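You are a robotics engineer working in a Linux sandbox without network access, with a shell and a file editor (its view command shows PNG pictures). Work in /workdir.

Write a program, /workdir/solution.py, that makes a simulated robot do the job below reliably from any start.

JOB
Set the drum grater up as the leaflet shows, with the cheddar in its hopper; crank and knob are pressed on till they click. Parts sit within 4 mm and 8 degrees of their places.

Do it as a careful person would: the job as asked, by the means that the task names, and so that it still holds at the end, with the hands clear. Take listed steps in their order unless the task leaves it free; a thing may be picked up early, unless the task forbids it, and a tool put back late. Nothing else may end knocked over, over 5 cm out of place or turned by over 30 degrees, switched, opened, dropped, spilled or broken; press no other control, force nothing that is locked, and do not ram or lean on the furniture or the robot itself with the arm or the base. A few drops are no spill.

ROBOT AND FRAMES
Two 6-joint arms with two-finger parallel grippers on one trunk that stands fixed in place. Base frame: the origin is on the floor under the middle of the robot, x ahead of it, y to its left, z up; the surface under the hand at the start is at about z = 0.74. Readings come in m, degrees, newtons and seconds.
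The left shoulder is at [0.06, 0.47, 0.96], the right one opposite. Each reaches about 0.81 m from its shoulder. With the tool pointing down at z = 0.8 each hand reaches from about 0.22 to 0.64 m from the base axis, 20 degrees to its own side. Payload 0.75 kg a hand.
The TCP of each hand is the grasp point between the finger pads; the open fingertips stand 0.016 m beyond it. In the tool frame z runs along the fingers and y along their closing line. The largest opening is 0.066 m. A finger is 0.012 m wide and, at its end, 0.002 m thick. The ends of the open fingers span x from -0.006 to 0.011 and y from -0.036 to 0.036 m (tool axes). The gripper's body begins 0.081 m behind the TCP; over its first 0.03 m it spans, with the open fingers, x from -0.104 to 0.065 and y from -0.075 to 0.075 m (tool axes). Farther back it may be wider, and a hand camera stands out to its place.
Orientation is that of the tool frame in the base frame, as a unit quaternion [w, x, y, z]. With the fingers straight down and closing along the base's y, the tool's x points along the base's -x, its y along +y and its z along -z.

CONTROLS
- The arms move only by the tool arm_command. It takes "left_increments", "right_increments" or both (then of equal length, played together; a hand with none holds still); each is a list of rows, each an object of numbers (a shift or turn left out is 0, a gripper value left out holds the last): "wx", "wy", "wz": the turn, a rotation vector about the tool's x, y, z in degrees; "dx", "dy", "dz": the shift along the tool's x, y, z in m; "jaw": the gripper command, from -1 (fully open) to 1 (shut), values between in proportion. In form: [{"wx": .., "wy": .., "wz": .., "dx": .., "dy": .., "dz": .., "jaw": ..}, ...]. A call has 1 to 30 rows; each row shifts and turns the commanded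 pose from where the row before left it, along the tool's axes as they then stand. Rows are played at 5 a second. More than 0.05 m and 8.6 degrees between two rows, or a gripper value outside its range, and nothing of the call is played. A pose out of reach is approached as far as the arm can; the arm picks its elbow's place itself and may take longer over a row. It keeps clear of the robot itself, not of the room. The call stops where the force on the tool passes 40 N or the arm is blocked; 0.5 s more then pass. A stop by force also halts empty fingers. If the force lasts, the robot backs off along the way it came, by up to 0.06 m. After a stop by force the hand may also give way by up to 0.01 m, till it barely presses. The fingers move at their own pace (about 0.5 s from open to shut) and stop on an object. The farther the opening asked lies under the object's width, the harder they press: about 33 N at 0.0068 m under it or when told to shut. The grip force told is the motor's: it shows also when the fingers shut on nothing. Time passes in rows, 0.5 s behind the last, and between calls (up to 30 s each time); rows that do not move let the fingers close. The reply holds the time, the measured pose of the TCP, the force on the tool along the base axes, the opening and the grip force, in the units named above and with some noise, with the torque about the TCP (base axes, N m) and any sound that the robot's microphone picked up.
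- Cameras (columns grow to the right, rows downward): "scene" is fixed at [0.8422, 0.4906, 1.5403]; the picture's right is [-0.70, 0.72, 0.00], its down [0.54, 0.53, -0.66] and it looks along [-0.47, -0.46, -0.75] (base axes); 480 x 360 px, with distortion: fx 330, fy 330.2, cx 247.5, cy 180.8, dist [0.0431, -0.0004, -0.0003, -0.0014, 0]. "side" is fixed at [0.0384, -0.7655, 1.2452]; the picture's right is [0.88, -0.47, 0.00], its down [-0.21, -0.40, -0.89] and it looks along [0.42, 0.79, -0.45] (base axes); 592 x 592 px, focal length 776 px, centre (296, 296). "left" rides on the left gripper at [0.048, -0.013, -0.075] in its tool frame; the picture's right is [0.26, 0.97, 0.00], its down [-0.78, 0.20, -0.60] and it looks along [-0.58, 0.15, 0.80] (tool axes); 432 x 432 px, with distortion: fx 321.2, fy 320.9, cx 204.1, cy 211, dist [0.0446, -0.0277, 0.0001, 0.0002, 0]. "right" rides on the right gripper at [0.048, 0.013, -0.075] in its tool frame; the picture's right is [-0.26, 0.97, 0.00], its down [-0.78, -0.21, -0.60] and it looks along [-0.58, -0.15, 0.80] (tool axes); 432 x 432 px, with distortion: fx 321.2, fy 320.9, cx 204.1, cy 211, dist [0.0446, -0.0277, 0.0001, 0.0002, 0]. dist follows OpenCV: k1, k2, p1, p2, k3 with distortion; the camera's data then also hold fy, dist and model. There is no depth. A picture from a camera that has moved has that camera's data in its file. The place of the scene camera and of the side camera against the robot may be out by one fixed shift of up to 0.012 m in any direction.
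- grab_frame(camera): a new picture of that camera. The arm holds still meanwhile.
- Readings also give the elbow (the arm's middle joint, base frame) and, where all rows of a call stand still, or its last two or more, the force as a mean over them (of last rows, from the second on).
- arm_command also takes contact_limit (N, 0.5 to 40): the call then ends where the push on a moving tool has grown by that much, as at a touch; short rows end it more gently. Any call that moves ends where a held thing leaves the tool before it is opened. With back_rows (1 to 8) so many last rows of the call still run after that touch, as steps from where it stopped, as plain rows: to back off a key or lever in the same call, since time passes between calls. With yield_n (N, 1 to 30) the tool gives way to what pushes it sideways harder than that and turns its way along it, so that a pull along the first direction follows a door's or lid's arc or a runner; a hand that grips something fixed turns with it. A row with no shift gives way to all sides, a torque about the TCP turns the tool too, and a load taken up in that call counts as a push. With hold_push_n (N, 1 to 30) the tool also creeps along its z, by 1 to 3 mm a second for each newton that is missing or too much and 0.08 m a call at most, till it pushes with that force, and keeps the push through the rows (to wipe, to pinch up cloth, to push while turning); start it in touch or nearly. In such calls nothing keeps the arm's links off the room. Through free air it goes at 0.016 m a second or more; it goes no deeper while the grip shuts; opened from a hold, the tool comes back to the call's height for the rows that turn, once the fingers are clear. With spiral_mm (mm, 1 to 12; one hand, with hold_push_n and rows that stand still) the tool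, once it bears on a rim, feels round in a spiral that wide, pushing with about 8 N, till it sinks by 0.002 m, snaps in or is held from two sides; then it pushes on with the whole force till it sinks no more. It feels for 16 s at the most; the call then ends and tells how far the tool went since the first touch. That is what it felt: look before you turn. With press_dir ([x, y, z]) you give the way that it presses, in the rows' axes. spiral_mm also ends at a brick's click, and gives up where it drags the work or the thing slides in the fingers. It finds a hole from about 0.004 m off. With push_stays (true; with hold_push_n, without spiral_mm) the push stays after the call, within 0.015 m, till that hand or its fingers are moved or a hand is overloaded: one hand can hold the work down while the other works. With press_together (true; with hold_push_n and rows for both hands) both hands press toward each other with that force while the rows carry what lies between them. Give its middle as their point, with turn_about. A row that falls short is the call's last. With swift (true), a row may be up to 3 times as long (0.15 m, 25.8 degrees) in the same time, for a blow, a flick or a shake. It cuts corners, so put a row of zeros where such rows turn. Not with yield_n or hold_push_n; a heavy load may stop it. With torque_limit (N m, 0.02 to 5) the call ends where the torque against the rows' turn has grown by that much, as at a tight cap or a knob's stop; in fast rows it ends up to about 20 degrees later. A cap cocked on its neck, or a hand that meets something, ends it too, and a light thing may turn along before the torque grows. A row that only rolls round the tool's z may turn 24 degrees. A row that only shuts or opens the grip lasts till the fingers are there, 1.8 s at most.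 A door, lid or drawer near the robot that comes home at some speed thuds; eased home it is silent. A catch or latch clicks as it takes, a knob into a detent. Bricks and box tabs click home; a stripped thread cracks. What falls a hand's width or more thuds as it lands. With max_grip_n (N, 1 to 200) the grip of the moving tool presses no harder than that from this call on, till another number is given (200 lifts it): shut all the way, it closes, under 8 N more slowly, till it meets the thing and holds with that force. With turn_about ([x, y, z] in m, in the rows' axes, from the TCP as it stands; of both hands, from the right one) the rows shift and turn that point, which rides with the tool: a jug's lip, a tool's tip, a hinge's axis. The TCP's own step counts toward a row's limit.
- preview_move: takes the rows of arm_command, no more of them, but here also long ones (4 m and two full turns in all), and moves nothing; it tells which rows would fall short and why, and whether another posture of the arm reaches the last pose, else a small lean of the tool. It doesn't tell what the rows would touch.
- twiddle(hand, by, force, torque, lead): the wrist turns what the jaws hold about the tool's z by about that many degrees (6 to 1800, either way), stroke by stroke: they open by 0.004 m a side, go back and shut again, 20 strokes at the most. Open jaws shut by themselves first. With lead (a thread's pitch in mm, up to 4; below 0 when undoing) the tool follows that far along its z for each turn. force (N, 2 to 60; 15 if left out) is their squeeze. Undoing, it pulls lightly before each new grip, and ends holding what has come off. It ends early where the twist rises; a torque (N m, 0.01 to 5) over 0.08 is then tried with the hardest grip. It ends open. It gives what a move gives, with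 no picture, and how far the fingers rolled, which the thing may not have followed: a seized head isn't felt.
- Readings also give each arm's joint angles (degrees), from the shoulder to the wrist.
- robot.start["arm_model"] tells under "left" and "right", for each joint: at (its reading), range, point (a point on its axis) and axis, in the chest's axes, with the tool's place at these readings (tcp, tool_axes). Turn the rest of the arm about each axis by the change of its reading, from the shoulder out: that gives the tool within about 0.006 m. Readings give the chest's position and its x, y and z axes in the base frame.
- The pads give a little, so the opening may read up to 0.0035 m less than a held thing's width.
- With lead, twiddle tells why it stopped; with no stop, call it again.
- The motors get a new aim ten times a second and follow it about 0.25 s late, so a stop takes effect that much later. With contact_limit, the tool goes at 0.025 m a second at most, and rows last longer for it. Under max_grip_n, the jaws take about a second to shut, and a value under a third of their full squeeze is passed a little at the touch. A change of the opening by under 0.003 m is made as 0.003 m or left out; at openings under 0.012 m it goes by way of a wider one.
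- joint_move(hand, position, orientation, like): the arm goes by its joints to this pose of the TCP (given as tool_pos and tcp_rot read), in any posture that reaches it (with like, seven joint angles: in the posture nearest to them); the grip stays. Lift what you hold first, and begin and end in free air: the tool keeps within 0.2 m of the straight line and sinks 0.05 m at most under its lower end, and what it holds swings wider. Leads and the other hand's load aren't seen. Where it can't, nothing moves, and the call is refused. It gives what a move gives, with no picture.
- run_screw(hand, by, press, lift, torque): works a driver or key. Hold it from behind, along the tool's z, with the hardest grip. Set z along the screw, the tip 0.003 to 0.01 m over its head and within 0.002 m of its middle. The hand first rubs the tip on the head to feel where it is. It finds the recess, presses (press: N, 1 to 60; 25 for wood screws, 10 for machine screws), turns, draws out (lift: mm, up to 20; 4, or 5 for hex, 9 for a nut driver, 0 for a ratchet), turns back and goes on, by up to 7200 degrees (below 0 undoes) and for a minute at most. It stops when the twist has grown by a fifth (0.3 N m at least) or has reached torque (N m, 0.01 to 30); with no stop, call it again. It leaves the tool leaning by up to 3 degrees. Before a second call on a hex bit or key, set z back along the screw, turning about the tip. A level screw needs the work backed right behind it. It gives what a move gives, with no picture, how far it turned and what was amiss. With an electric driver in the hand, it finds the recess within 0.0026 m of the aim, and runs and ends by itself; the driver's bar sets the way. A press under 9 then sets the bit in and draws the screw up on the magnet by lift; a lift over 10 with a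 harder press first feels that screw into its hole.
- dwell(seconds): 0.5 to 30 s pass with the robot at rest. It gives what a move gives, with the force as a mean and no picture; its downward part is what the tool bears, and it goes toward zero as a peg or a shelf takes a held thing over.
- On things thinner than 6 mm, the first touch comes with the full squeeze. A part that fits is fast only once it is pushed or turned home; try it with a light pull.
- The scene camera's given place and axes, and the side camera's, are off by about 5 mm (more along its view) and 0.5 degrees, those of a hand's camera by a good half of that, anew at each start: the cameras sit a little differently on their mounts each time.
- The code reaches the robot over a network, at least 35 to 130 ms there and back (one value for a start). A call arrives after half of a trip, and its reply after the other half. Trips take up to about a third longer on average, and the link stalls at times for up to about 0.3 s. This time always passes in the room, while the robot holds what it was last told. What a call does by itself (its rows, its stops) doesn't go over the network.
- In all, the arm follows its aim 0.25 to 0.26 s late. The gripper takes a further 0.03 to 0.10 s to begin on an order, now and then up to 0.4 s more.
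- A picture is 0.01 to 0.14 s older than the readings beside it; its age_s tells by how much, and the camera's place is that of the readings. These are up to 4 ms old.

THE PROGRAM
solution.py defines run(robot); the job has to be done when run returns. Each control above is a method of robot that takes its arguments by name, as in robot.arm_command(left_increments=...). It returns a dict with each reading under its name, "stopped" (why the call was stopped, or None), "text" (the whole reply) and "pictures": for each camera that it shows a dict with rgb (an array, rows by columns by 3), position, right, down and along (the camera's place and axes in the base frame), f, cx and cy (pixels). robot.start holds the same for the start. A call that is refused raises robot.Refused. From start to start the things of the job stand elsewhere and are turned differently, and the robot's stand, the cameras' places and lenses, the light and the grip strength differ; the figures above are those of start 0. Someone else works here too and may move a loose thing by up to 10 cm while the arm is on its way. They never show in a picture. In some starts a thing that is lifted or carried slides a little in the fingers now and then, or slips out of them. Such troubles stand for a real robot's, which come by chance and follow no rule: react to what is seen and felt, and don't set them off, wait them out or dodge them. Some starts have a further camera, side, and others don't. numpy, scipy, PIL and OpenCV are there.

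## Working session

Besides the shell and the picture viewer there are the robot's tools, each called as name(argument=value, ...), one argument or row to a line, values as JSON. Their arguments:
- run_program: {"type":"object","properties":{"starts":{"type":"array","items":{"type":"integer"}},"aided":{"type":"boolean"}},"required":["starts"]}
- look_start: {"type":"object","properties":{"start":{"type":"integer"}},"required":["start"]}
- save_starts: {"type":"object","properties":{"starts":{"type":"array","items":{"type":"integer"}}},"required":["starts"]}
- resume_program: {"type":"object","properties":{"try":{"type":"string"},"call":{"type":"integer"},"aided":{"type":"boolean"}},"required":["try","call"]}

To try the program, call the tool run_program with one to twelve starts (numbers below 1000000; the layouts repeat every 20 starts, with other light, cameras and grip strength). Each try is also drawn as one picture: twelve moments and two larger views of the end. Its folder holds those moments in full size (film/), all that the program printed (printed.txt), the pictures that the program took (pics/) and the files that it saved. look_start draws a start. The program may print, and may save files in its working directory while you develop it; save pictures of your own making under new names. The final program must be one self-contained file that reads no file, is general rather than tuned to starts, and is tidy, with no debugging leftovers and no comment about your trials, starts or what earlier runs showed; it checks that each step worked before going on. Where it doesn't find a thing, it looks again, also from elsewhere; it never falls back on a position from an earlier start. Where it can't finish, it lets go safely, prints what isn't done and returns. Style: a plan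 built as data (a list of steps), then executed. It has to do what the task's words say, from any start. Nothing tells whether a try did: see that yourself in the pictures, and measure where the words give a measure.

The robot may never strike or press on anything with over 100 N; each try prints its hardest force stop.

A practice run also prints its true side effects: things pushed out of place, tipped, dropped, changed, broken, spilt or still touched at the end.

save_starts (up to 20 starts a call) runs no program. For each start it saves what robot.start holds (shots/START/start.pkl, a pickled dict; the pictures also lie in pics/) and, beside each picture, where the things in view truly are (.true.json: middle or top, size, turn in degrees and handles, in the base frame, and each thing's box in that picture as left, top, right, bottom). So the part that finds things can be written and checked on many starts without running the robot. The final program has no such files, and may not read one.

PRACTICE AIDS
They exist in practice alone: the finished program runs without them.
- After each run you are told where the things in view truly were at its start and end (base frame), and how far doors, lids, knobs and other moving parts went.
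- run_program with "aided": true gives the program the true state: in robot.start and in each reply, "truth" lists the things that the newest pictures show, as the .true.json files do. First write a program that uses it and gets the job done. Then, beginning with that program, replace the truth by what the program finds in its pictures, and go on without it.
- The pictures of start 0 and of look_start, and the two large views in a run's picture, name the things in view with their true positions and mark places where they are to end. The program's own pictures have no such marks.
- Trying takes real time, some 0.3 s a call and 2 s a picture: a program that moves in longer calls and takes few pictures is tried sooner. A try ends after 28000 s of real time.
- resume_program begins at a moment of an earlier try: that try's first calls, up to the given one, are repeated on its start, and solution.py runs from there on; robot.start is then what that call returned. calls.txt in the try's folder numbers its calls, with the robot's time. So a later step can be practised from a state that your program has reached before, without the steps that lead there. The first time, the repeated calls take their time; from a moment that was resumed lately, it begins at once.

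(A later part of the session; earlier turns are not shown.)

```bash
cd /workdir && cat t21.py; cat src/c_kin.py; sed -n 1,75p src/h_plan.py
```

```text
from dev import *
for f in sys.argv[1:]:
 b=loadstate(f);width=b.value['knob'][2,3]+.033;print(f,b.pose('base')[:3,3],width)
 for side in SIDES:
  room=Room(b,side,('crank','knob',OTHER[side]))
  def worst(P):
      d={n:s.distance(apply(t,P)).min() for n,(s,t,c) in room.solids.items()};d['table']=P[:,2].min()-.74;n=min(d,key=d.get);return f'{n}:{d[n]*1000:.1f}'
  for tool in tools_round(Pinch((31,0,width/2/MM),Z,width/MM),step=4):
    Ts=np.array([b.pose('crank')@tool@shift(0,0,-k) for k in (0,.02,.045)]);c=strain(b.joints_for(side,Ts)).max()
    m=np.array([room.margin(T,opening(width)) for T in Ts])*1000
    if c<9 and m.min()>-7:
        print(side,Ts[0,:3,2],Ts[0,2,0].round(1),round(c,2),m.round(1),'body',worst(apply(Ts[0],BODY_CLOUD)),worst(apply(Ts[2],BODY_CLOUD)),'jaw',worst(np.vstack([apply(T,JAW_CLOUD) for T in fingers(Ts[0],opening(width))])),np.degrees(b.joints_for(side,Ts[0])).round())
# ---------------------------------------------------------------- the arms' geometry

SIDES = {'left': -1, 'right': 1}
OTHER = {'left': 'right', 'right': 'left'}
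SHOULDER = {side: np.array([0.06, -0.47 * sign, 0.96]) for side, sign in SIDES.items()}
UPPER_ARM, FOREARM, HAND = np.array([0.05955, 0, 0.3]), 0.3, 0.1997
LIMITS = np.radians([[-170, 170], [-100, 66], [25, 174], [-170, 170], [8, 122], [-170, 170]])
MOUNT = {'left': nudged(np.eye(4), np.array([0.0482, -0.0128, -0.0737, -0.5441, -0.4191, 1.2643])),
         'right': nudged(np.eye(4), np.array([0.0482, 0.0128, -0.0737, -0.4481, -0.5829, 1.7591]))}
FINGER = Shape(wedge(BLACK, (-14.2, 16, 3.1, 16.4, -20), (-1.5, 8.4, -0.25, 1.15, 16.5)), spacing=1.5)
FINGER_HULL = Shape(wedge(BLACK, (-25, 23, 4.8, 29.5, -50), (-2, 9, -0.7, 1.6, 17.1)),
                    wedge(BLACK, (-28, 34, 1, 36, -80), (-24, 31, 1, 33, -43)), spacing=6)


def hinge(axis, angle):
    c, s = np.cos(angle), np.sin(angle)
    return np.array([[c, -s, 0], [s, c, 0], [0, 0, 1]] if axis == 2 else [[c, 0, s], [0, 1, 0], [-s, 0, c]])


def linkage(side, q):
    """The tool's pose, the joints' axes and a point on each axis."""
    sign, shoulder = SIDES[side], SHOULDER[side]
    waist = hinge(2, sign * q[0])
    forearm = waist @ hinge(1, q[1] + q[2]) @ hinge(2, sign * q[3])
    tool = forearm @ hinge(1, q[4]) @ hinge(2, sign * q[5])
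    elbow = shoulder + waist @ hinge(1, q[1]) @ UPPER_ARM
    wrist = elbow + forearm[:, 2] * FOREARM
    axes = np.array([sign * Z, waist[:, 1], waist[:, 1], sign * forearm[:, 2], forearm[:, 1], sign * tool[:, 2]])
    return pose(tool, wrist + tool[:, 2] * HAND), axes, np.array([shoulder, shoulder, elbow, wrist, wrist, wrist])


def forward(side, q):
    return linkage(side, q)[0]


def jacobian(side, q, point):
    """How a point that rides with the tool shifts, and the tool turns, with each joint."""
    _, axes, origins = linkage(side, q)
    return np.vstack([np.cross(axes, point - origins).T, axes.T])


def inverse(side, T):
    """The joint angles, elbow up, for a tool pose or a stack of them; NaN where a pose is out of reach."""
    sign, upper, crook = SIDES[side], np.linalg.norm(UPPER_ARM), np.arctan2(UPPER_ARM[0], UPPER_ARM[2])
    x, y, z = np.moveaxis(T[..., :3, 3] - T[..., :3, 2] * HAND - SHOULDER[side], -1, 0)
    cosine = np.clip((x * x + y * y + z * z - upper ** 2 - FOREARM ** 2) / (2 * upper * FOREARM), -1, 1)
    bend, waist = np.arccos(cosine), np.arctan2(y, x)
    lift = np.arctan2(np.hypot(x, y), z) - np.arctan2(FOREARM * np.sin(bend), upper + FOREARM * cosine)
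    u, v, w = np.moveaxis(T[..., :3, :3], (-2, -1), (0, 1))
    u, v = u * np.cos(waist) + v * np.sin(waist), v * np.cos(waist) - u * np.sin(waist)
    u, w = u * np.cos(lift + bend) - w * np.sin(lift + bend), w * np.cos(lift + bend) + u * np.sin(lift + bend)
    q = np.stack([sign * waist, lift - crook, bend + crook, sign * np.arctan2(v[2], u[2]),
                  np.arctan2(np.hypot(u[2], v[2]), w[2]), sign * np.arctan2(w[1], -w[0])], -1)
    return np.where(allowed(q)[..., None], q, np.nan)


def allowed(q):
    return np.all((q > LIMITS[:, 0]) & (q < LIMITS[:, 1]), -1)


def fingers(tool, gap):
    """The frames of the two fingers; the second is mirrored."""
    return [tool @ pose(np.diag([1.0, way, 1.0]), (0, way * gap / 2, 0)) for way in (1, -1)]


# ---------------------------------------------------------------- keeping clear

def body_cloud(shape):
    return np.vstack([shape.corners, shape.edge, shape.skin])


BODY = Shape(wedge(BLACK, (-32, 30, -75, 75, -125), (-32, 30, -75, 75, -81)),
             wedge(BLACK, (30, 66, -26, 26, -104), (40, 66, -26, 26, -66)),
             wedge(BLACK, (-104, -30, -23, 23, -158), (-104, -55, -23, 23, -102)),
             wedge(BLACK, (-34, 34, -32, 32, -225), (-34, 34, -32, 32, -125)), spacing=12)
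JAW = Shape(wedge(BLACK, (-23, 21, 5.4, 26, -45), (-1.5, 8.4, 0, 2, 16.5)),
            wedge(BLACK, (-30, 32, 2, 32, -81), (-24, 30, 4, 28, -43)), spacing=5)
BODY_CLOUD, JAW_CLOUD = body_cloud(BODY), np.vstack([body_cloud(JAW), FINGER.edge[FINGER.edge[:, 2] > 4 * MM]])
EASEL = Shape(wedge(PAPER, (-101, 100, -216, 216, 0), (51, 60, -216, 216, 268)), spacing=50)
STAND = Shape(Piece(BLACK, circle(260, 16), circle(260, 16), -600, 600, (750, 40), 1), block(BLACK, 400, 220, 700, 1500, (-180, 0)),
              block(BLACK, 200, 220, 700, 1000, (60, 470)), block(BLACK, 200, 220, 700, 1000, (60, -470)), spacing=200)
TIP = np.array([3.45, 0, 13.5]) * MM
HOME = np.radians([5, -28, 110, 0, 88, 0])


class Room:
    """What one arm has to keep clear of."""

    def __init__(self, belief, side, without=()):
        self.belief, self.side, self.limb = belief, side, None
        solids = {name: (EASEL if name == 'leaflet' else SHAPES[name], belief.pose(name))
                  for name in belief.things if name not in without and belief.carrier(name) != side}
        solids['stand'] = STAND, np.eye(4)
        if OTHER[side] not in without:
            q, gap, _ = belief.stances[OTHER[side]]
            tool = belief.tool_at(OTHER[side], q)
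            solids.update(enumerate([(BODY, tool)] + [(JAW, T) for T in fingers(tool, gap)]))
            self.limb = cKDTree(np.linspace(*linkage(OTHER[side], q)[2][2:4], 16))
        self.solids = {name: (shape, inv(T), apply(T, shape.middle)) for name, (shape, T) in solids.items()}
        held = [apply(inv(belief.pose(side)) @ belief.pose(name), SHAPES[name].edge[::3])
                for name in belief.things if belief.carrier(name) == side and name not in without]
        self.load = np.vstack([np.zeros((0, 3))] + held)

    def distances(self, points, far=0.04, floor=True):
        out = np.minimum(points[:, 2] - TABLE_TOP * floor, far)
        for shape, to_solid, centre in self.solids.values():
            near = np.flatnonzero(((points - centre) ** 2).sum(1) < (shape.radius + far) ** 2)
            if len(near):
                out[near] = np.minimum(out[near], shape.distance(apply(to_solid, points[near])))
        if self.limb:
            out = np.minimum(out, self.limb.query(points, distance_upper_bound=0.14)[0] - 0.045)
        return out

    def margin(self, tool, gap):
        """The fingers' and the load's least distance from anything; the gripper's body has to keep further off."""
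        jaws = np.vstack([apply(T, JAW_CLOUD) for T in fingers(tool, gap)] + [apply(tool, self.load)])
        return min(self.distances(jaws).min(), self.distances(apply(tool, BODY_CLOUD)).min() - 6 * MM)

    def margin_at(self, q, gap):
        forearm = self.distances(np.linspace(*linkage(self.side, q)[2][2:4], 10), 0.09).min() - 0.05
        return min(forearm, self.margin(self.belief.tool_at(self.side, q), gap))

    def in_sight(self, eye, points, without=()):
        seen = np.ones(len(points), bool)
        for name, (shape, to_solid, _) in self.solids.items():
            if name not in without:
                seen &= ~shape.hides(apply(to_solid, eye), apply(to_solid, points))
        return seen

    def route(self, start, goal, gap, berth=0.025):
        """Joint waypoints from start to goal that keep a wide berth, as far as the two ends let them, or None."""
        ends = [(self.belief.tool_at(self.side, q), self.margin_at(q, gap)) for q in (start, goal)]

        def free(q):
            tool = self.belief.tool_at(self.side, q)
            wanted = min(margin - 2 * MM + 8 * berth * max(apart(tool, T)[0] - 0.01, 0) for T, margin in ends)
            return self.margin_at(q, gap) > min(wanted, berth)

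        @lru_cache(None)
        def passable(a, b):
```

```bash
cd /workdir && ls runs/027_start1/state* runs/027_start5/state* | tr '\n' ' '; python3 t21.py runs/027_start1/state_355.pk runs/027_start5/state_335.pk 2>&1 | cut -c1-200
```

```text
runs/027_start1/state_023.pk runs/027_start1/state_048.pk runs/027_start1/state_064.pk runs/027_start1/state_080.pk runs/027_start1/state_112.pk runs/027_start1/state_135.pk runs/027_start1/state_147.pk runs/027_start1/state_164.pk runs/027_start1/state_179.pk runs/027_start1/state_221.pk runs/027_start1/state_273.pk runs/027_start1/state_297.pk runs/027_start1/state_322.pk runs/027_start1/state_334.pk runs/027_start1/state_356.pk runs/027_start1/state_357.pk runs/027_start1/state_358.pk runs/027_start1/state_359.pk runs/027_start1/state_360.pk runs/027_start1/state_361.pk runs/027_start1/state_362.pk runs/027_start5/state_023.pk runs/027_start5/state_051.pk runs/027_start5/state_063.pk runs/027_start5/state_080.pk runs/027_start5/state_093.pk runs/027_start5/state_108.pk runs/027_start5/state_122.pk runs/027_start5/state_129.pk runs/027_start5/state_149.pk runs/027_start5/state_165.pk runs/027_start5/state_186.pk runs/027_start5/state_190.pk runs/027_start5/state_221.pk runs/027_start5/state_252.pk runs/027_start5/state_277.pk runs/027_start5/state_302.pk runs/027_start5/state_314.pk runs/027_start5/state_336.pk runs/027_start5/state_337.pk runs/027_start5/state_338.pk runs/027_start5/state_339.pk runs/027_start5/state_340.pk runs/027_start5/state_341.pk runs/027_start5/state_342.pk Traceback (most recent call last):
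  File "/workdir/t21.py", line 3, in <module>
    b=loadstate(f);width=b.value['knob'][2,3]+.033;print(f,b.pose('base')[:3,3],width)
  File "/workdir/dev.py", line 30, in loadstate
    d,tag,bd,a,r=pickle.load(open(glob.glob(f)[0],'rb'));b=Belief();b.__dict__.update(bd);b.stances={h:Stance(*s) for h,s in b.stances.items()};DEV.update(d);return b
                                  ~~~~~~~~~~~~^^^
IndexError: list index out of range
```

```bash
cd /workdir && cat runs/027_start19/log.txt | grep -v -e bearings -e choose | awk '/== state crank/{p=1} p' | head -120 | grep -v -e steer | cut -c1-220 | sed -n 14,75p
```

```text
   advance crank 0.005 [ 1.73  0.95 -0.06  0.23  0.03  0.52] [-11.7  -1.3  18.7]
  track crank 0.65/110 rival 0.64 [0.62 0.64] [-0.8   0.25 -0.65 -0.02  0.24  1.62] [0.16 0.24]
 examine 192 crank True crank[-0.2  0.1  0.3] tilt 90.3/90
plan crank [(0), (23), (1)] right [(1.69), (1.5), (1.81), (2.02)] tool [-0.4   0.66 -0.64] [-0.64  0.   -0.77] 0.008
  track crank 0.69/75 rival 0.70 [0.44 0.67] [-0.2   0.03  0.32 -0.18  0.02  0.04] [1.68 0.95]
 observe 194 ['right'] lost [] drum[0.5 0.  0.8] tilt 90.1/90 crank[-0.4  0.1  0.7] tilt 90.1/90
 gripped crank 0.0065 0.008 32.9
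  track crank 0.78/32 rival 0.78 [0.71 0.65] [-0.15  0.37  0.81 -0.42  0.18  0.04] [0.09 0.31]
 observe 199 ['right'] lost [] drum[0.5 0.  0.8] tilt 90.1/90 crank[-0.8  1.1  1.6] tilt 90.0/90
plan crank [(0), (58), (1)] right [(0.0), (1.51), (1.81), (2.02)] tool [-0.41  0.65 -0.64] [-0.56  0.32 -0.77] 0.0065
  track crank 0.76/32 rival 0.75 [0.68 0.69] [-0.2   0.13 -0.45  0.12  0.16  0.22] [0.21 0.23]
 observe 202 ['right'] lost [] drum[0.5 0.  0.8] tilt 90.1/90 crank[-0.1 -0.3 -0.3] tilt 0.4/0
   advance crank 0.002 [-0.8  -0.68  0.41 -0.03  0.15 -0.21] [1.5 1.2 7.8]
  track crank 0.65/128 rival 0.62 [0.45 0.52] [ 0.81 -0.45 -0.11 -0.22 -0.4  -0.04] [0.72 0.12]
 examine 211 crank True crank[-0.2 -0.6 -0.2] tilt 0.1/0
plan crank [(0), (1)] right [(1.8), (2.01)] tool [-0.09 -0.15 -0.99] [ 0.05  0.98 -0.17] 0.024
  track crank 0.62/43 rival 0.67 [0.55 0.78] [ 0.16 -0.21 -0.    0.    0.03  0.02] [3.08 5.87]
 observe 214 ['right'] lost [] drum[0.6 0.  0.8] tilt 90.1/90 crank[-0.1 -0.9 -0.2] tilt 0.1/0
 gripped crank 0.0225 0.024 33.3
  track crank 0.67/52 rival 0.68 [0.64 0.63] [ 0.97  0.31 -0.36 -0.54  0.12  0.95] [0.28 0.16]
 observe 219 ['right'] lost [] drum[0.6 0.  0.8] tilt 90.1/90 crank[ 0.6 -0.6 -0.3] tilt 0.7/0
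plan crank [(0), (1)] right [(0.0), (2.08)] tool [-0.09 -0.16 -0.98] [ 0.04  0.98 -0.17] 0.0225
== state crank call 219 t 466.7 cpu 83 wall 480
  track crank 0.67/83 rival 0.69 [0.68 0.66] [-0.32 -0.59 -0.45  0.83  0.33 -1.05] [0.44 1.34]
 observe 223 ['left', 'right'] lost [] drum[0.5 0.4 0.7] tilt 90.1/90 crank[-0.5  0.6  1.3] tilt 90.8/91
  track crank 0.70/82 rival 0.71 [0.63 0.6 ] [ 0.04 -0.22 -0.09  0.07  0.04 -0.61] [0.34 1.27]
 observe 226 ['left', 'right'] lost [] drum[0.3 0.2 0.6] tilt 90.1/90 crank[-0.5  0.4  0.8] tilt 89.9/90
handiest barrel ((0.38362796833768664), 'left') [-0.05 -0.98 -0.17]
 observe 229 ['left'] lost [] 
  track crank 0.60/54 rival 0.66 [0.51 0.53] [-0.13 -0.94 -0.01 -1.3   0.32 -0.26] [0.82 1.87]
 observe 234 ['left', 'right'] lost [] drum[-0.1 -0.6  0.6] tilt 90.1/90 crank[-0.9 -0.4  1.5] tilt 88.8/90
   stroke [-2.44  0.    0.   -4.65  2.16  1.68] [ 0.07 -1.01 -0.02]
   short crank 0.013 [-0.58  2.69 -4.96] [ 1.8 -5.5 -1.5]
   advance crank 0.002 [-1.11  6.67  2.28  0.84 -0.14 -0.26] [-11.3 -18.4   9.8]
   short crank 0.002 [-1.11  6.81  2.2 ] [-11.3 -18.4   9.8]
MISS crank 1
  track crank 0.63/54 rival 0.68 [0.49 0.45] [-0.06 -0.4  -0.26  0.04  0.09 -0.42] [0.91 2.53]
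 observe 240 ['left', 'right'] lost [] drum[-0.2 -0.8  0.6] tilt 89.9/90 crank[-1.1 -1.8  1.6] tilt 90.1/92
   stroke [-2.68  0.    0.   -5.04  2.27  1.71] [ 0.08 -1.01 -0.01]
   short crank 0.013 [-0.43  2.75 -5.09] [-1.  -9.5 -0.5]
   advance crank 0.002 [-0.78  6.25  3.36  0.76  0.05 -0.04] [-11.6 -17.1   8.6]
   short crank 0.002 [-0.78  6.27  3.39] [-11.6 -17.1   8.6]
MISS crank 1
  track crank 0.65/54 rival 0.70 [0.46 0.48] [-0.12 -0.69 -0.11 -0.83  0.25 -0.28] [1.   2.09]
 observe 248 ['left', 'right'] lost [] drum[-0.3 -0.8  0.5] tilt 89.9/90 crank[-1.3 -2.5  1. ] tilt 89.1/91
   stroke [-2.49  0.    0.   -4.68  2.18  1.61] [ 0.08 -1.01 -0.01]
   short crank 0.013 [-0.59  3.08 -5.35] [ 2.2 -6.1 -0.8]
   advance crank 0.002 [-0.62  5.71  3.44  0.79  0.01 -0.3 ] [-10.8 -15.8   8.4]
   short crank 0.002 [-0.62  5.88  3.44] [-10.8 -15.8   8.4]
MISS crank 1
  track crank 0.66/54 rival 0.67 [0.45 0.45] [ 0.05  0.02 -0.37  0.69 -0.11 -0.35] [0.66 1.04]
 observe 253 ['left', 'right'] lost [] drum[-0.1 -1.8  0.6] tilt 90.3/91 crank[-0.6 -2.7  0.1] tilt 90.5/92
   stroke [-2.22  0.    0.   -4.18  1.89  1.39] [ 0.09 -1.   -0.02]
   short crank 0.013 [ 0.28  4.85 -5.38] [-0.8 -8.9  1.4]
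MISS crank 1
  track crank 0.69/54 rival 0.69 [0.49 0.54] [ 0.08  0.35  0.1   0.8  -0.08 -0.27] [0.57 0.97]
 observe 262 ['left', 'right'] lost [] drum[ 0.1 -1.1  0.7] tilt 89.8/90 crank[-1.4 -1.9  0.3] tilt 91.3/92
   stroke [-2.11  0.    0.   -3.9   1.9   1.3 ] [ 0.09 -1.   -0.01]
   short crank 0.013 [-0.66  0.19 -6.68] [ 0.  -5.9 -1.3]
   advance crank 0.002 [ 0.19  5.59  0.2   0.68 -0.15 -0.23] [-10.8 -13.    7.9]
   short crank 0.002 [0.19 5.72 0.12] [-10.8 -13.    7.9]
MISS crank 1
```

```bash
cd /workdir && python3 t21.py runs/027_start1/state_356.pk runs/027_start5/state_336.pk 2>&1 | cut -c1-200; cat t27.py; cat src/g_rig.py
```

```text
runs/027_start1/state_356.pk [0.39 0.03 0.74] 0.04462895833142272
left [ 0.71 -0.01 -0.7 ] 0.7 1.04 [-4.4 -1.4  3.5] body barrel:1.6 barrel:22.9 jaw drum:-1.3 [ 70.  61.  50. -46.  62. -89.]
left [ 0.76 -0.01 -0.65] 0.8 1.07 [-3.7  2.4  6. ] body barrel:2.3 barrel:24.1 jaw barrel:-1.3 [ 71.  61.  52. -51.  62. -85.]
left [ 0.8  -0.02 -0.6 ] 0.8 1.16 [-2.1  4.3  6. ] body barrel:3.9 stand:21.4 jaw barrel:-1.4 [ 72.  62.  53. -56.  63. -81.]
left [ 0.84 -0.02 -0.54] 0.8 1.33 [-0.7  5.8  1.9] body barrel:6.5 stand:7.9 jaw barrel:-0.7 [ 73.  62.  54. -61.  63. -76.]
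left [ 0.88 -0.02 -0.48] 0.9 1.58 [ 0.5  6.1 -6.6] body barrel:8.7 stand:-0.6 jaw barrel:0.5 [ 73.  64.  55. -66.  64. -73.]
left [ 0.93 -0.02 -0.36] -0.9 2.13 [1.2 6.7 9.4] body barrel:19.8 stand:16.0 jaw barrel:1.2 [ 74.  66.  55. -75.  68. 113.]
left [ 0.91 -0.02 -0.42] -0.9 1.75 [1.1 6.7 8.7] body barrel:19.9 barrel:33.5 jaw barrel:1.1 [ 74.  64.  55. -70.  66. 110.]
left [ 0.88 -0.02 -0.48] -0.9 1.46 [1.5 5.1 7. ] body barrel:17.2 barrel:32.4 jaw barrel:1.5 [ 73.  63.  54. -66.  64. 107.]
left [ 0.84 -0.02 -0.54] -0.8 1.25 [-1.4  4.9  6.1] body barrel:14.4 barrel:32.5 jaw barrel:-1.4 [ 72.  62.  54. -61.  63. 103.]
left [ 0.8  -0.02 -0.6 ] -0.8 1.12 [-1.2  1.3  6. ] body barrel:11.4 barrel:32.5 jaw barrel:-1.2 [ 72.  61.  53. -56.  63.  98.]
left [ 0.76 -0.01 -0.65] -0.8 1.05 [-1.3 -1.3  4.8] body barrel:8.9 barrel:31.5 jaw drum:-1.3 [ 71.  61.  51. -51.  62.  94.]
left [ 0.71 -0.01 -0.7 ] -0.7 1.06 [-1.5 -1.5  1.5] body barrel:7.6 barrel:29.4 jaw drum:-1.5 [ 70.  61.  50. -45.  63.  90.]
left [ 0.66 -0.01 -0.75] -0.7 1.16 [-1.5 -1.3 -1.3] body barrel:6.1 barrel:27.3 jaw drum:-1.5 [ 69.  61.  47. -40.  64.  85.]
left [ 0.6  -0.01 -0.8 ] -0.6 1.37 [-6.6 -1.7 -1.3] body barrel:-0.6 barrel:25.4 jaw barrel:-2.4 [ 68.  61.  44. -35.  65.  80.]
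left [ 0.55 -0.01 -0.84] -0.5 1.75 [-6.1 -1.7 -1.4] body barrel:-0.1 barrel:24.1 jaw drum:-1.5 [ 67.  62.  41. -30.  67.  76.]
left [ 0.49 -0.01 -0.87] -0.5 2.39 [-5.7 -1.4 -1.4] body barrel:0.3 barrel:22.9 jaw drum:-1.5 [ 65.  64.  36. -25.  70.  72.]
right [-0.45  0.   -0.89] -0.5 2.99 [-6.1 -1.5 -1.2] body barrel:-0.1 barrel:25.0 jaw barrel:-2.1 [  43.   59.   46.   17.   96. -139.]
right [-0.39  0.   -0.92] -0.4 0.94 [-6.4 -1.5 -1.8] body barrel:-0.4 barrel:23.8 jaw drum:-1.5 [  44.   55.   51.   15.   90. -139.]
right [-0.32  0.   -0.95] -0.3 0.25 [-6.8 -1.5 -1.8] body barrel:-0.8 barrel:22.7 jaw drum:-1.5 [  45.   52.   56.   12.   85. -139.]
right [-0.26  0.   -0.97] -0.3 0.06 [-5.8 -1.5 -1.5] body barrel:0.2 barrel:21.8 jaw drum:-1.5 [  46.   49.   61.   10.   80. -138.]
right [-0.05 -0.   -1.  ] -0.0 0.0 [-6.5 -2.4 -1.5] body barrel:-0.5 barrel:22.1 jaw barrel:-2.0 [  50.   43.   72.    1.   67. -133.]
right [ 0.02 -0.   -1.  ] 0.0 0.0 [-6.2 -1.5 -2.7] body barrel:-0.2 barrel:20.7 jaw drum:-1.5 [  51.   41.   76.   -2.   63. -130.]
right [ 0.16 -0.01 -0.99] 0.2 0.0 [-6.7 -1.6 -2.6] body barrel:-0.7 barrel:20.7 jaw barrel:-1.6 [  54.   38.   82.  -10.   55. -123.]
right [ 0.71 -0.01 -0.7 ] 0.7 0.14 [-4.4 -1.4  3.5] body barrel:1.6 barrel:22.9 jaw drum:-1.3 [ 66.  36. 100. -67.  45. -66.]
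right [ 0.76 -0.01 -0.65] 0.8 0.16 [-3.7  2.4  6. ] body barrel:2.3 barrel:24.1 jaw barrel:-1.3 [ 67.  37. 101. -73.  47. -60.]
right [ 0.8  -0.02 -0.6 ] 0.8 0.18 [-2.1  4.3  6. ] body barrel:3.9 stand:21.4 jaw barrel:-1.4 [ 69.  39. 102. -78.  50. -54.]
right [ 0.84 -0.02 -0.54] 0.8 0.21 [-0.7  5.8  1.9] body barrel:6.5 stand:7.9 jaw barrel:-0.7 [ 70.  40. 102. -83.  53. -49.]
right [ 0.88 -0.02 -0.48] 0.9 0.23 [ 0.5  6.1 -6.6] body barrel:8.7 stand:-0.6 jaw barrel:0.5 [ 71.  42. 102. -87.  56. -45.]
right [ 0.93 -0.02 -0.36] -0.9 0.26 [1.2 6.7 9.4] body barrel:19.8 stand:16.0 jaw barrel:1.2 [ 72.  45. 102. -93.  63. 141.]
right [ 0.91 -0.02 -0.42] -0.9 0.25 [1.1 6.7 8.7] body barrel:19.9 barrel:33.5 jaw barrel:1.1 [ 71.  43. 102. -90.  59. 138.]
right [ 0.88 -0.02 -0.48] -0.9 0.23 [1.5 5.1 7. ] body barrel:17.2 barrel:32.4 jaw barrel:1.5 [ 70.  41. 102. -86.  56. 134.]
right [ 0.84 -0.02 -0.54] -0.8 0.21 [-1.4  4.9  6.1] body barrel:14.4 barrel:32.5 jaw barrel:-1.4 [ 69.  39. 102. -82.  52. 129.]
right [ 0.8  -0.02 -0.6 ] -0.8 0.18 [-1.2  1.3  6. ] body barrel:11.4 barrel:32.5 jaw barrel:-1.2 [ 68.  38. 101. -78.  50. 124.]
right [ 0.76 -0.01 -0.65] -0.8 0.16 [-1.3 -1.3  4.8] body barrel:8.9 barrel:31.5 jaw drum:-1.3 [ 67.  37. 100. -72.  47. 119.]
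right [ 0.71 -0.01 -0.7 ] -0.7 0.13 [-1.5 -1.5  1.5] body barrel:7.6 barrel:29.4 jaw drum:-1.5 [ 66.  36.  99. -66.  45. 112.]
right [ 0.66 -0.01 -0.75] -0.7 0.11 [-1.5 -1.3 -1.3] body barrel:6.1 barrel:27.3 jaw drum:-1.5 [ 64.  35.  98. -60.  44. 106.]
right [ 0.6  -0.01 -0.8 ] -0.6 0.08 [-6.6 -1.7 -1.3] body barrel:-0.6 barrel:25.4 jaw barrel:-2.4 [ 63.  35.  97. -53.  43.  99.]
right [ 0.55 -0.01 -0.84] -0.5 0.06 [-6.1 -1.7 -1.4] body barrel:-0.1 barrel:24.1 jaw drum:-1.5 [ 62.  35.  95. -46.  43.  91.]
right [ 0.49 -0.01 -0.87] -0.5 0.05 [-5.7 -1.4 -1.4] body barrel:0.3 barrel:22.9 jaw drum:-1.5 [ 60.  35.  93. -39.  44.  84.]
right [ 0.3  -0.01 -0.96] -0.3 0.01 [-5.8 -1.9 -1.5] body barrel:0.2 barrel:21.7 jaw barrel:-2.2 [ 56.  36.  86. -20.  50.  66.]
right [ 0.23 -0.01 -0.97] -0.2 0.01 [-6.1 -1.5 -1.5] body barrel:-0.1 barrel:21.9 jaw barrel:-2.7 [ 55.  37.  84. -15.  52.  61.]
right [ 0.09 -0.   -1.  ] -0.1 0.0 [-6.6 -2.5 -2.5] body barrel:-0.6 barrel:18.1 jaw barrel:-2.3 [52. 40. 78. -6. 59. 53.]
right [ 0.02 -0.   -1.  ] -0.0 0.0 [-7.  -2.4 -1.5] body barrel:-1.0 barrel:19.0 jaw barrel:-2.0 [50. 42. 74. -2. 63. 50.]
right [-0.05 -0.   -1.  ] 0.0 0.0 [-6.8 -2.5 -2.2] body barrel:-0.8 barrel:20.5 jaw drum:-1.5 [49. 43. 71.  1. 68. 47.]
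runs/027_start5/state_336.pk [0.39 0.03 0.74] 0.04603676775467799
left [ 0.62 -0.06 -0.79] 0.6 0.44 [-7.  -1.4 -0.2] body barrel:-1.0 barrel:19.8 jaw drum:-1.4 [ 69.  57.  53. -36.  58. -94.]
left [ 0.67 -0.06 -0.74] 0.7 0.39 [-4.2 -1.3  3.6] body barrel:1.8 barrel:25.2 jaw drum:-1.4 [ 70.  57.  55. -42.  57. -89.]
left [ 0.72 -0.07 -0.69] 0.7 0.39 [-3.8  2.3  6.7] body barrel:2.2 barrel:25.0 jaw drum:-1.5 [ 71.  57.  57. -48.  56. -84.]
left [ 0.77 -0.07 -0.64] 0.8 0.44 [-2.   5.2  6.7] body barrel:4.0 stand:24.2 jaw barrel:-0.9 [ 72.  57.  59. -53.  56. -79.]
left [ 0.81 -0.07 -0.58] 0.8 0.54 [-1.1  5.5  4.1] body barrel:6.6 stand:10.1 jaw barrel:-1.1 [ 73.  58.  60. -59.  57. -74.]
left [ 0.94 -0.09 -0.34] -0.9 1.3 [1.3 6.5 0.4] body barrel:20.7 stand:6.4 jaw barrel:1.3 [ 75.  62.  61. -78.  63. 122.]
left [ 0.91 -0.08 -0.4 ] -0.9 1.01 [1.1 7.5 9.8] body drum:18.8 stand:26.0 jaw barrel:1.1 [ 75.  61.  61. -74.  61. 118.]
left [ 0.88 -0.08 -0.47] -0.9 0.78 [1.1 6.1 8.7] body drum:18.4 barrel:33.9 jaw barrel:1.1 [ 74.  59.  61. -69.  59. 114.]
left [ 0.85 -0.08 -0.53] -0.9 0.62 [1.1 6.1 7.1] body barrel:16.9 barrel:33.8 jaw barrel:1.1 [ 73.  58.  60. -64.  58. 110.]
left [ 0.81 -0.07 -0.58] -0.8 0.5 [-1.3  4.1  6.7] body barrel:14.1 drum:32.4 jaw barrel:-1.3 [ 72.  58.  59. -59.  57. 105.]
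left [ 0.77 -0.07 -0.64] -0.8 0.42 [-1.4  1.2  6.7] body barrel:11.4 drum:30.9 jaw barrel:-1.4 [ 72.  57.  58. -53.  56. 100.]
left [ 0.72 -0.07 -0.69] -0.7 0.39 [-1.5 -1.3  5.1] body barrel:8.8 drum:30.9 jaw drum:-1.5 [ 71.  57.  56. -47.  56.  95.]
left [ 0.67 -0.06 -0.74] -0.7 0.41 [-1.3 -1.4  1.5] body barrel:7.7 barrel:28.6 jaw drum:-1.3 [ 70.  57.  54. -41.  57.  90.]
left [ 0.62 -0.06 -0.79] -0.6 0.49 [-2.3 -1.3 -1.3] body barrel:3.7 barrel:27.0 jaw drum:-1.3 [ 68.  57.  52. -36.  58.  85.]
left [ 0.56 -0.05 -0.83] -0.6 0.67 [-7.  -2.2 -1.4] body barrel:-1.0 barrel:25.3 jaw barrel:-1.3 [ 67.  58.  49. -30.  60.  80.]
left [ 0.5  -0.05 -0.86] -0.5 0.97 [-6.1 -2.1 -1.4] body barrel:-0.1 barrel:23.9 jaw drum:-1.3 [ 66.  59.  45. -25.  63.  75.]
left [ 0.44 -0.04 -0.9 ] -0.4 1.48 [-6.3 -2.7 -1.4] body barrel:-0.3 barrel:23.0 jaw barrel:-1.5 [ 65.  61.  40. -20.  66.  71.]
left [ 0.38 -0.04 -0.93] -0.4 2.37 [-6.4 -1.5 -2.1] body barrel:-0.4 barrel:22.4 jaw drum:-1.4 [ 64.  63.  34. -15.  71.  67.]
right [-0.55  0.05 -0.83] -0.6 3.94 [-4.5 -1.3 -1.3] body barrel:1.5 barrel:28.0 jaw barrel:-1.6 [  40.   60.   45.   27.   97. -135.]
right [-0.49  0.04 -0.87] -0.5 1.5 [-6.7 -2.6 -1.3] body barrel:-0.7 barrel:26.3 jaw drum:-1.4 [  41.   57.   50.   24.   93. -135.]
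right [-0.43  0.04 -0.9 ] -0.4 0.49 [-6.6 -1.4 -2.7] body barrel:-0.6 barrel:24.8 jaw barrel:-1.4 [  42.   54.   55.   22.   88. -135.]
right [-0.37  0.03 -0.93] -0.4 0.14 [-7.  -1.2 -2.2] body barrel:-1.0 barrel:23.4 jaw barrel:-2.6 [  43.   51.   59.   19.   83. -134.]
right [-0.3   0.03 -0.95] -0.3 0.03 [-6.3 -1.9 -1.4] body barrel:-0.3 barrel:22.7 jaw barrel:-1.8 [  44.   48.   63.   16.   79. -133.]
right [-0.03  0.   -1.  ] -0.0 0.0 [-6.9 -1.4 -2.3] body barrel:-0.9 barrel:18.6 jaw barrel:-1.8 [  49.   41.   76.    4.   63. -125.]
right [ 0.04 -0.01 -1.  ] 0.0 0.0 [-6.2 -1.3 -2.4] body barrel:-0.2 barrel:21.1 jaw drum:-1.4 [  51.   39.   79.    0.   59. -122.]
right [ 0.62 -0.06 -0.79] 0.6 0.08 [-7.  -1.4 -0.2] body barrel:-1.0 barrel:19.8 jaw drum:-1.4 [ 64.  36.  97. -51.  46. -72.]
right [ 0.67 -0.06 -0.74] 0.7 0.1 [-4.2 -1.3  3.6] body barrel:1.8 barrel:25.2 jaw drum:-1.4 [ 65.  37.  98. -57.  47. -66.]
right [ 0.72 -0.07 -0.69] 0.7 0.12 [-3.8  2.3  6.7] body barrel:2.2 barrel:25.0 jaw drum:-1.5 [ 67.  37.  99. -62.  49. -60.]
right [ 0.77 -0.07 -0.64] 0.8 0.14 [-2.   5.2  6.7] body barrel:4.0 stand:24.2 jaw barrel:-0.9 [ 68.  39.  99. -67.  51. -55.]
right [ 0.81 -0.07 -0.58] 0.8 0.16 [-1.1  5.5  4.1] body barrel:6.6 stand:10.1 jaw barrel:-1.1 [ 69.  40. 100. -72.  53. -50.]
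right [ 0.94 -0.09 -0.34] -0.9 0.22 [1.3 6.5 0.4] body barrel:20.7 stand:6.4 jaw barrel:1.3 [ 72.  46. 100. -85.  66. 143.]
right [ 0.91 -0.08 -0.4 ] -0.9 0.21 [1.1 7.5 9.8] body drum:18.8 stand:26.0 jaw barrel:1.1 [ 72.  44. 100. -82.  63. 140.]
right [ 0.88 -0.08 -0.47] -0.9 0.19 [1.1 6.1 8.7] body drum:18.4 barrel:33.9 jaw barrel:1.1 [ 71.  43. 100. -79.  59. 137.]
right [ 0.85 -0.08 -0.53] -0.9 0.17 [1.1 6.1 7.1] body barrel:16.9 barrel:33.8 jaw barrel:1.1 [ 70.  41. 100. -76.  56. 133.]
right [ 0.81 -0.07 -0.58] -0.8 0.16 [-1.3  4.1  6.7] body barrel:14.1 drum:32.4 jaw barrel:-1.3 [ 69.  39. 100. -71.  53. 129.]
right [ 0.77 -0.07 -0.64] -0.8 0.14 [-1.4  1.2  6.7] body barrel:11.4 drum:30.9 jaw barrel:-1.4 [ 67.  38.  99. -67.  51. 124.]
right [ 0.72 -0.07 -0.69] -0.7 0.12 [-1.5 -1.3  5.1] body barrel:8.8 drum:30.9 jaw drum:-1.5 [ 66.  37.  98. -62.  49. 118.]
right [ 0.67 -0.06 -0.74] -0.7 0.1 [-1.3 -1.4  1.5] body barrel:7.7 barrel:28.6 jaw drum:-1.3 [ 65.  36.  97. -56.  47. 113.]
right [ 0.62 -0.06 -0.79] -0.6 0.08 [-2.3 -1.3 -1.3] body barrel:3.7 barrel:27.0 jaw drum:-1.3 [ 63.  35.  96. -50.  46. 106.]
right [ 0.56 -0.05 -0.83] -0.6 0.06 [-7.  -2.2 -1.4] body barrel:-1.0 barrel:25.3 jaw barrel:-1.3 [ 62.  35.  95. -44.  45. 100.]
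right [ 0.5  -0.05 -0.86] -0.5 0.04 [-6.1 -2.1 -1.4] body barrel:-0.1 barrel:23.9 jaw drum:-1.3 [ 61.  35.  94. -37.  45.  93.]
right [ 0.44 -0.04 -0.9 ] -0.4 0.03 [-6.3 -2.7 -1.4] body barrel:-0.3 barrel:23.0 jaw barrel:-1.5 [ 59.  35.  92. -31.  46.  87.]
right [ 0.38 -0.04 -0.93] -0.4 0.02 [-6.4 -1.5 -2.1] body barrel:-0.4 barrel:22.4 jaw drum:-1.4 [ 58.  35.  90. -25.  47.  81.]
right [ 0.25 -0.02 -0.97] -0.2 0.01 [-6.6 -2.  -2.3] body barrel:-0.6 barrel:22.3 jaw barrel:-2.4 [ 54.  36.  86. -13.  51.  70.]
right [ 0.11 -0.01 -0.99] -0.1 0.0 [-6.  -2.  -2.5] body barrel:-0.0 barrel:21.7 jaw barrel:-2.3 [52. 38. 81. -4. 57. 61.]
right [-0.17  0.01 -0.99] 0.2 0.0 [-6.6 -2.7 -1.5] body barrel:-0.6 barrel:20.9 jaw barrel:-2.2 [46. 45. 69. 11. 71. 49.]
from dev import *
import glob
run=sys.argv[1]
for c in sys.argv[2:]:
    f=glob.glob(f'runs/{run}/{c}_*.pk')[0]
    d,vs,TR=pickle.load(open(f,'rb'))
    print(c,{n:(np.array(TR[n]['centre'])*1000).round(1).tolist()+[TR[n]['tilt']] for n in ('base','post','barrel','drum','crank')}, {h:(forward(h,s[0])[:3,3]*1000).round(1).tolist() for h,s in vs[0]['st'].items()})
# ---------------------------------------------------------------- moving

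OPEN = 0.066
STIFFNESS = np.array([200, 350, 300, 100, 150, 50])
STICTION = np.radians([0.25, 0.22, 0.05, 0.1, 0, 0.05])
SCATTER = np.radians([0.11, 0.17, 0.2, 0.17, 0.17, 0.2])
JOINT_SETS = np.array(list(product((False, True), repeat=6))[1:])


def lead(side, q, heading):
    """How far the command has to run ahead of joints that head one way, against weight and friction."""
    tool, axes, origins = linkage(side, q)
    weight = -np.cross(axes, origins[3] + 0.1 * tool[:3, 2] - origins)[:, 2]
    friction = np.array([0.16, 0.32 + 1.66 * abs(weight[1]), 0.46, 0.16, 0.28, 0.19])
    return np.radians(heading * friction - weight * np.array([0, 2.4, 1.8, 4, 2, 0]))


class Arm:
    """One arm's latest readings, and the joint angles that it was last told."""

    def __init__(self, side, reading):
        self.side, self.gain, self.anchor = side, None, np.full(6, 9.0)
        self.read(reading)
        self.forget()

    def forget(self, sagged=0.5):
        """The robot has set the command itself; it is learnt anew from where the joints come to rest."""
        self.told, self.lessons = self.q + sagged * lead(self.side, self.q, 0), np.zeros(6)

    def read(self, reading):
        """The joints read coarsely, so they are sharpened with the tool's pose."""
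        q = np.radians(reading[self.side + '_joint angles'])[[0, 1, 3, 4, 5, 6]]
        tool = pose(Rotation.from_quat(np.roll(reading[self.side + '_tcp_rot'], -1)).as_matrix(),
                    reading[self.side + '_tool_pos'])
        sigma = spread(0.2, 0.08)
        J = jacobian(self.side, q, tool[:3, 3]) / sigma[:, None]
        miss = delta(tool, forward(self.side, q)) / sigma
        self.q = q + np.linalg.solve(J.T @ J + np.eye(6) / (0.04 * DEG) ** 2, J.T @ miss)
        self.gap, self.force = reading[self.side + '_finger_gap'], np.array(reading[self.side + '_wrist_force'])

    def orders(self, path):
        """The commands that make the joints follow a path and wait at its end."""
        heading, orders = np.zeros(6), []
        for before, q in zip([self.q, *path], path):
            heading = np.clip(heading + (q - before) / (0.1 * DEG), -1, 1)
            orders.append(q + lead(self.side, q, heading) + (len(path) == 1) * heading * STICTION)
        return orders + orders[-1:] * 2

    def rows(self, orders):
        rows = []
        for q in orders:
            q = np.clip(q, LIMITS[:, 0] - 5 * DEG, LIMITS[:, 1] + 5 * DEG)
            count = int(max(np.array(apart(forward(self.side, self.told), forward(self.side, q))) / (0.045, 8))) + 1
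            poses = [forward(self.side, between) for between in np.linspace(self.told, q, count + 1)]
            for A, B in zip(poses, poses[1:]):
                step = delta(inv(A) @ B, np.eye(4)) / spread(1000, 1)
                rows.append(dict(zip(('dx', 'dy', 'dz', 'wx', 'wy', 'wz'), step.tolist())))
            self.told = q
        return rows


def paced(side, waypoints, speed):
    """One posture for each row along straight lines in the joints, easing in and out."""
    fine = np.vstack([np.linspace(a, b, 12) for a, b in zip(waypoints, waypoints[1:])])
    tools = [forward(side, q) for q in fine]
    steps = [max(*(np.array(apart(A, B)) / (speed / 5, 40 * speed)), np.abs(a - b).max() / (50 * speed * DEG))
             for A, B, a, b in zip(tools, tools[1:], fine, fine[1:])]
    along = np.r_[0, np.cumsum(steps)]
    count = int(along[-1]) + (3 if along[-1] > 1 else 1)
    pace = np.minimum(1, 0.4 * np.minimum(np.arange(count) + 1, count - np.arange(count)))
    return list(np.transpose([np.interp(pace.cumsum() / pace.sum() * along[-1], along, column) for column in fine.T]))


def stroke(J, out):
    """The joints' step for each metre along a line. Every joint that moves adds scatter, so the way may slant a little."""
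    def outcome(joints):
        step, weights = np.zeros(6), np.repeat((2 * MM, 0.2 * MM), 3)
        step[joints] = np.linalg.lstsq(weights[:, None] * J[:, joints], weights * np.r_[out, 0, 0, 0], rcond=None)[0]
        step /= max(out @ J[:3] @ step, 1e-9)
        scatter = (J[:3] - np.outer(J[:3] @ step, out @ J[:3])) * joints * SCATTER
        return np.sum(scatter ** 2) + np.sum((weights * (J @ step - np.r_[out, 0, 0, 0])) ** 2), step

    return min(map(outcome, JOINT_SETS), key=lambda pair: pair[0])[1]


class Rig:
    """The robot, with what is believed of it and of the things before it."""

    def __init__(self, robot):
        self.robot, self.belief, self.arms = robot, Belief(), {side: Arm(side, robot.start) for side in SIDES}
        self.plays, self.grasps, self.doubtful = 0, {}, set()
        self.pressing, self.clicked = None, set()
        self.note_stances()

    def note_stances(self):
        belief = self.belief
        for side, arm in self.arms.items():
            if np.abs(arm.q - arm.anchor).max() > 3 * DEG:
                self.plays, arm.anchor = self.plays + 1, arm.q
                belief.add(('play', self.plays), np.eye(4), spread(0.4, 0.12))
                belief.stances[side] = Stance(arm.q, arm.gap, ('play', self.plays))
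            belief.stances[side] = Stance(arm.q, arm.gap, belief.stances[side].play)
        for name in set(belief.names) - {stance.play for stance in belief.stances.values()}:
            if name[0] == 'play' and name[1] < self.plays - 14:
                belief.drop(name)

    def send(self, orders, gaps=None, rest=0, **options):
        """Plays each arm's commands and some rows of rest; raises Trouble where the robot stops."""
        rows = {side: self.arms[side].rows(qs) for side, qs in orders.items()}
        count = max(map(len, rows.values())) + rest
        for part in rows.values():
            part += [dict(dx=0.0) for _ in range(count - len(part))]
        for side, gap in (gaps or {}).items():
            rows[side][0]['jaw'] = float(np.clip(1 - 2 * gap / OPEN, -1, 1))
        for first in range(0, count, 30):
            increments = {side + '_increments': part[first:first + 30] for side, part in rows.items()}
            reply = self.robot.arm_command(**increments, **options)
            if re.search('heard:.*(snap|click)', reply['text']):
                self.clicked.add(self.pressing)
            for arm in self.arms.values():
                arm.read(reply)
            self.note_stances()
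            dev_sent(self, orders, first + 30 >= count, reply, options)  #DEV
            if reply['stopped'] or 'out of reach' in reply['text']:
                for side, arm in self.arms.items():
                    arm.forget(0.5 if side in orders else 1)
                raise Trouble(f'the arm stopped: {reply["stopped"] or "out of reach"}')

    def follow(self, side, waypoints, speed=0.16, gap=None):
        """Goes through free air, ends with slack joints, and learns from how far they missed."""
        arm, goal = self.arms[side], waypoints[-1]
        moving = np.abs(goal - arm.q) > 0.1 * DEG
        orders = arm.orders(paced(side, [arm.q, *waypoints], speed)) + [goal + lead(side, goal, 0)]
        self.send({side: orders}, None if gap is None else {side: gap})
        dev_log('follow', side, len(orders), goal, arm.q, moving, orders[-2] - orders[-1])  #DEV
        if apart(forward(side, goal), forward(side, arm.q))[0] > (0.015 if arm.lessons[1:3].all() else 0.03):
            self.relax(side)
            arm.forget(1)
            raise Trouble('the arm is held up')
        arm.lessons += moving
        arm.told = arm.told + moving * (arm.q - goal) / np.clip(arm.lessons, 1, 4)

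    def relax(self, *sides):
        """Takes all push out of the arms."""
        slack = {side: self.arms[side].q + lead(side, self.arms[side].q, 0) for side in sides}
        self.send({side: np.linspace(self.arms[side].told, q, 4)[1:] for side, q in slack.items()})

    def line(self, side, goal):
        """Joint waypoints along which the tool goes straight to a goal."""
        here = self.belief.pose(side)
        play = inv(here) @ self.belief.tool_at(side, self.arms[side].q)
        path = self.belief.joints_for(side, np.array([nudged(here, delta(goal, here) * k / 4) @ play for k in (1, 2, 3, 4)]))
        if np.isnan(path).any():
            raise Trouble('the way is out of reach')
        return list(path)

    def slide(self, side, goal, speed=0.06, gap=None):
        self.follow(side, self.line(side, goal), speed, gap)

    def steer(self, side, goal, where, sigma, tries=5):
        """Corrects the tool till it lies at the goal, to within sigma in the axes of a frame that rides with it."""
        arm, weigh = self.arms[side], adjoint(pose(where[:3, :3].T)) / sigma[:, None]
        for _ in range(tries):
            here = self.belief.pose(side) @ inv(goal) @ where
            miss, J = weigh @ delta(where, here), weigh @ jacobian(side, arm.q, here[:3, 3])
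            say('   steer', miss * sigma / spread(1, 1))  #DEV
            if np.abs(miss).max() < 1:
                break

            def outcome(joints):
                """Joints stick and slip, so each one that is moved adds its scatter."""
                step = np.zeros(6)
                step[joints] = np.linalg.lstsq(J[:, joints], miss, rcond=None)[0]
                return np.sum((miss - J @ step) ** 2) + np.sum((J * joints * SCATTER) ** 2), step

            self.follow(side, [arm.q + min(map(outcome, JOINT_SETS), key=lambda pair: pair[0])[1]])

    def grip(self, side, gap, force=200):
        self.send({side: []}, {side: gap}, rest=3, max_grip_n=force)

    def look(self, side):
        view = View(side, self.robot.grab_frame(camera=side)['pictures'][side], self.belief.stances)
        view.balance(self.belief.pose(view.camera), self.arms[side].gain)
        return view
```

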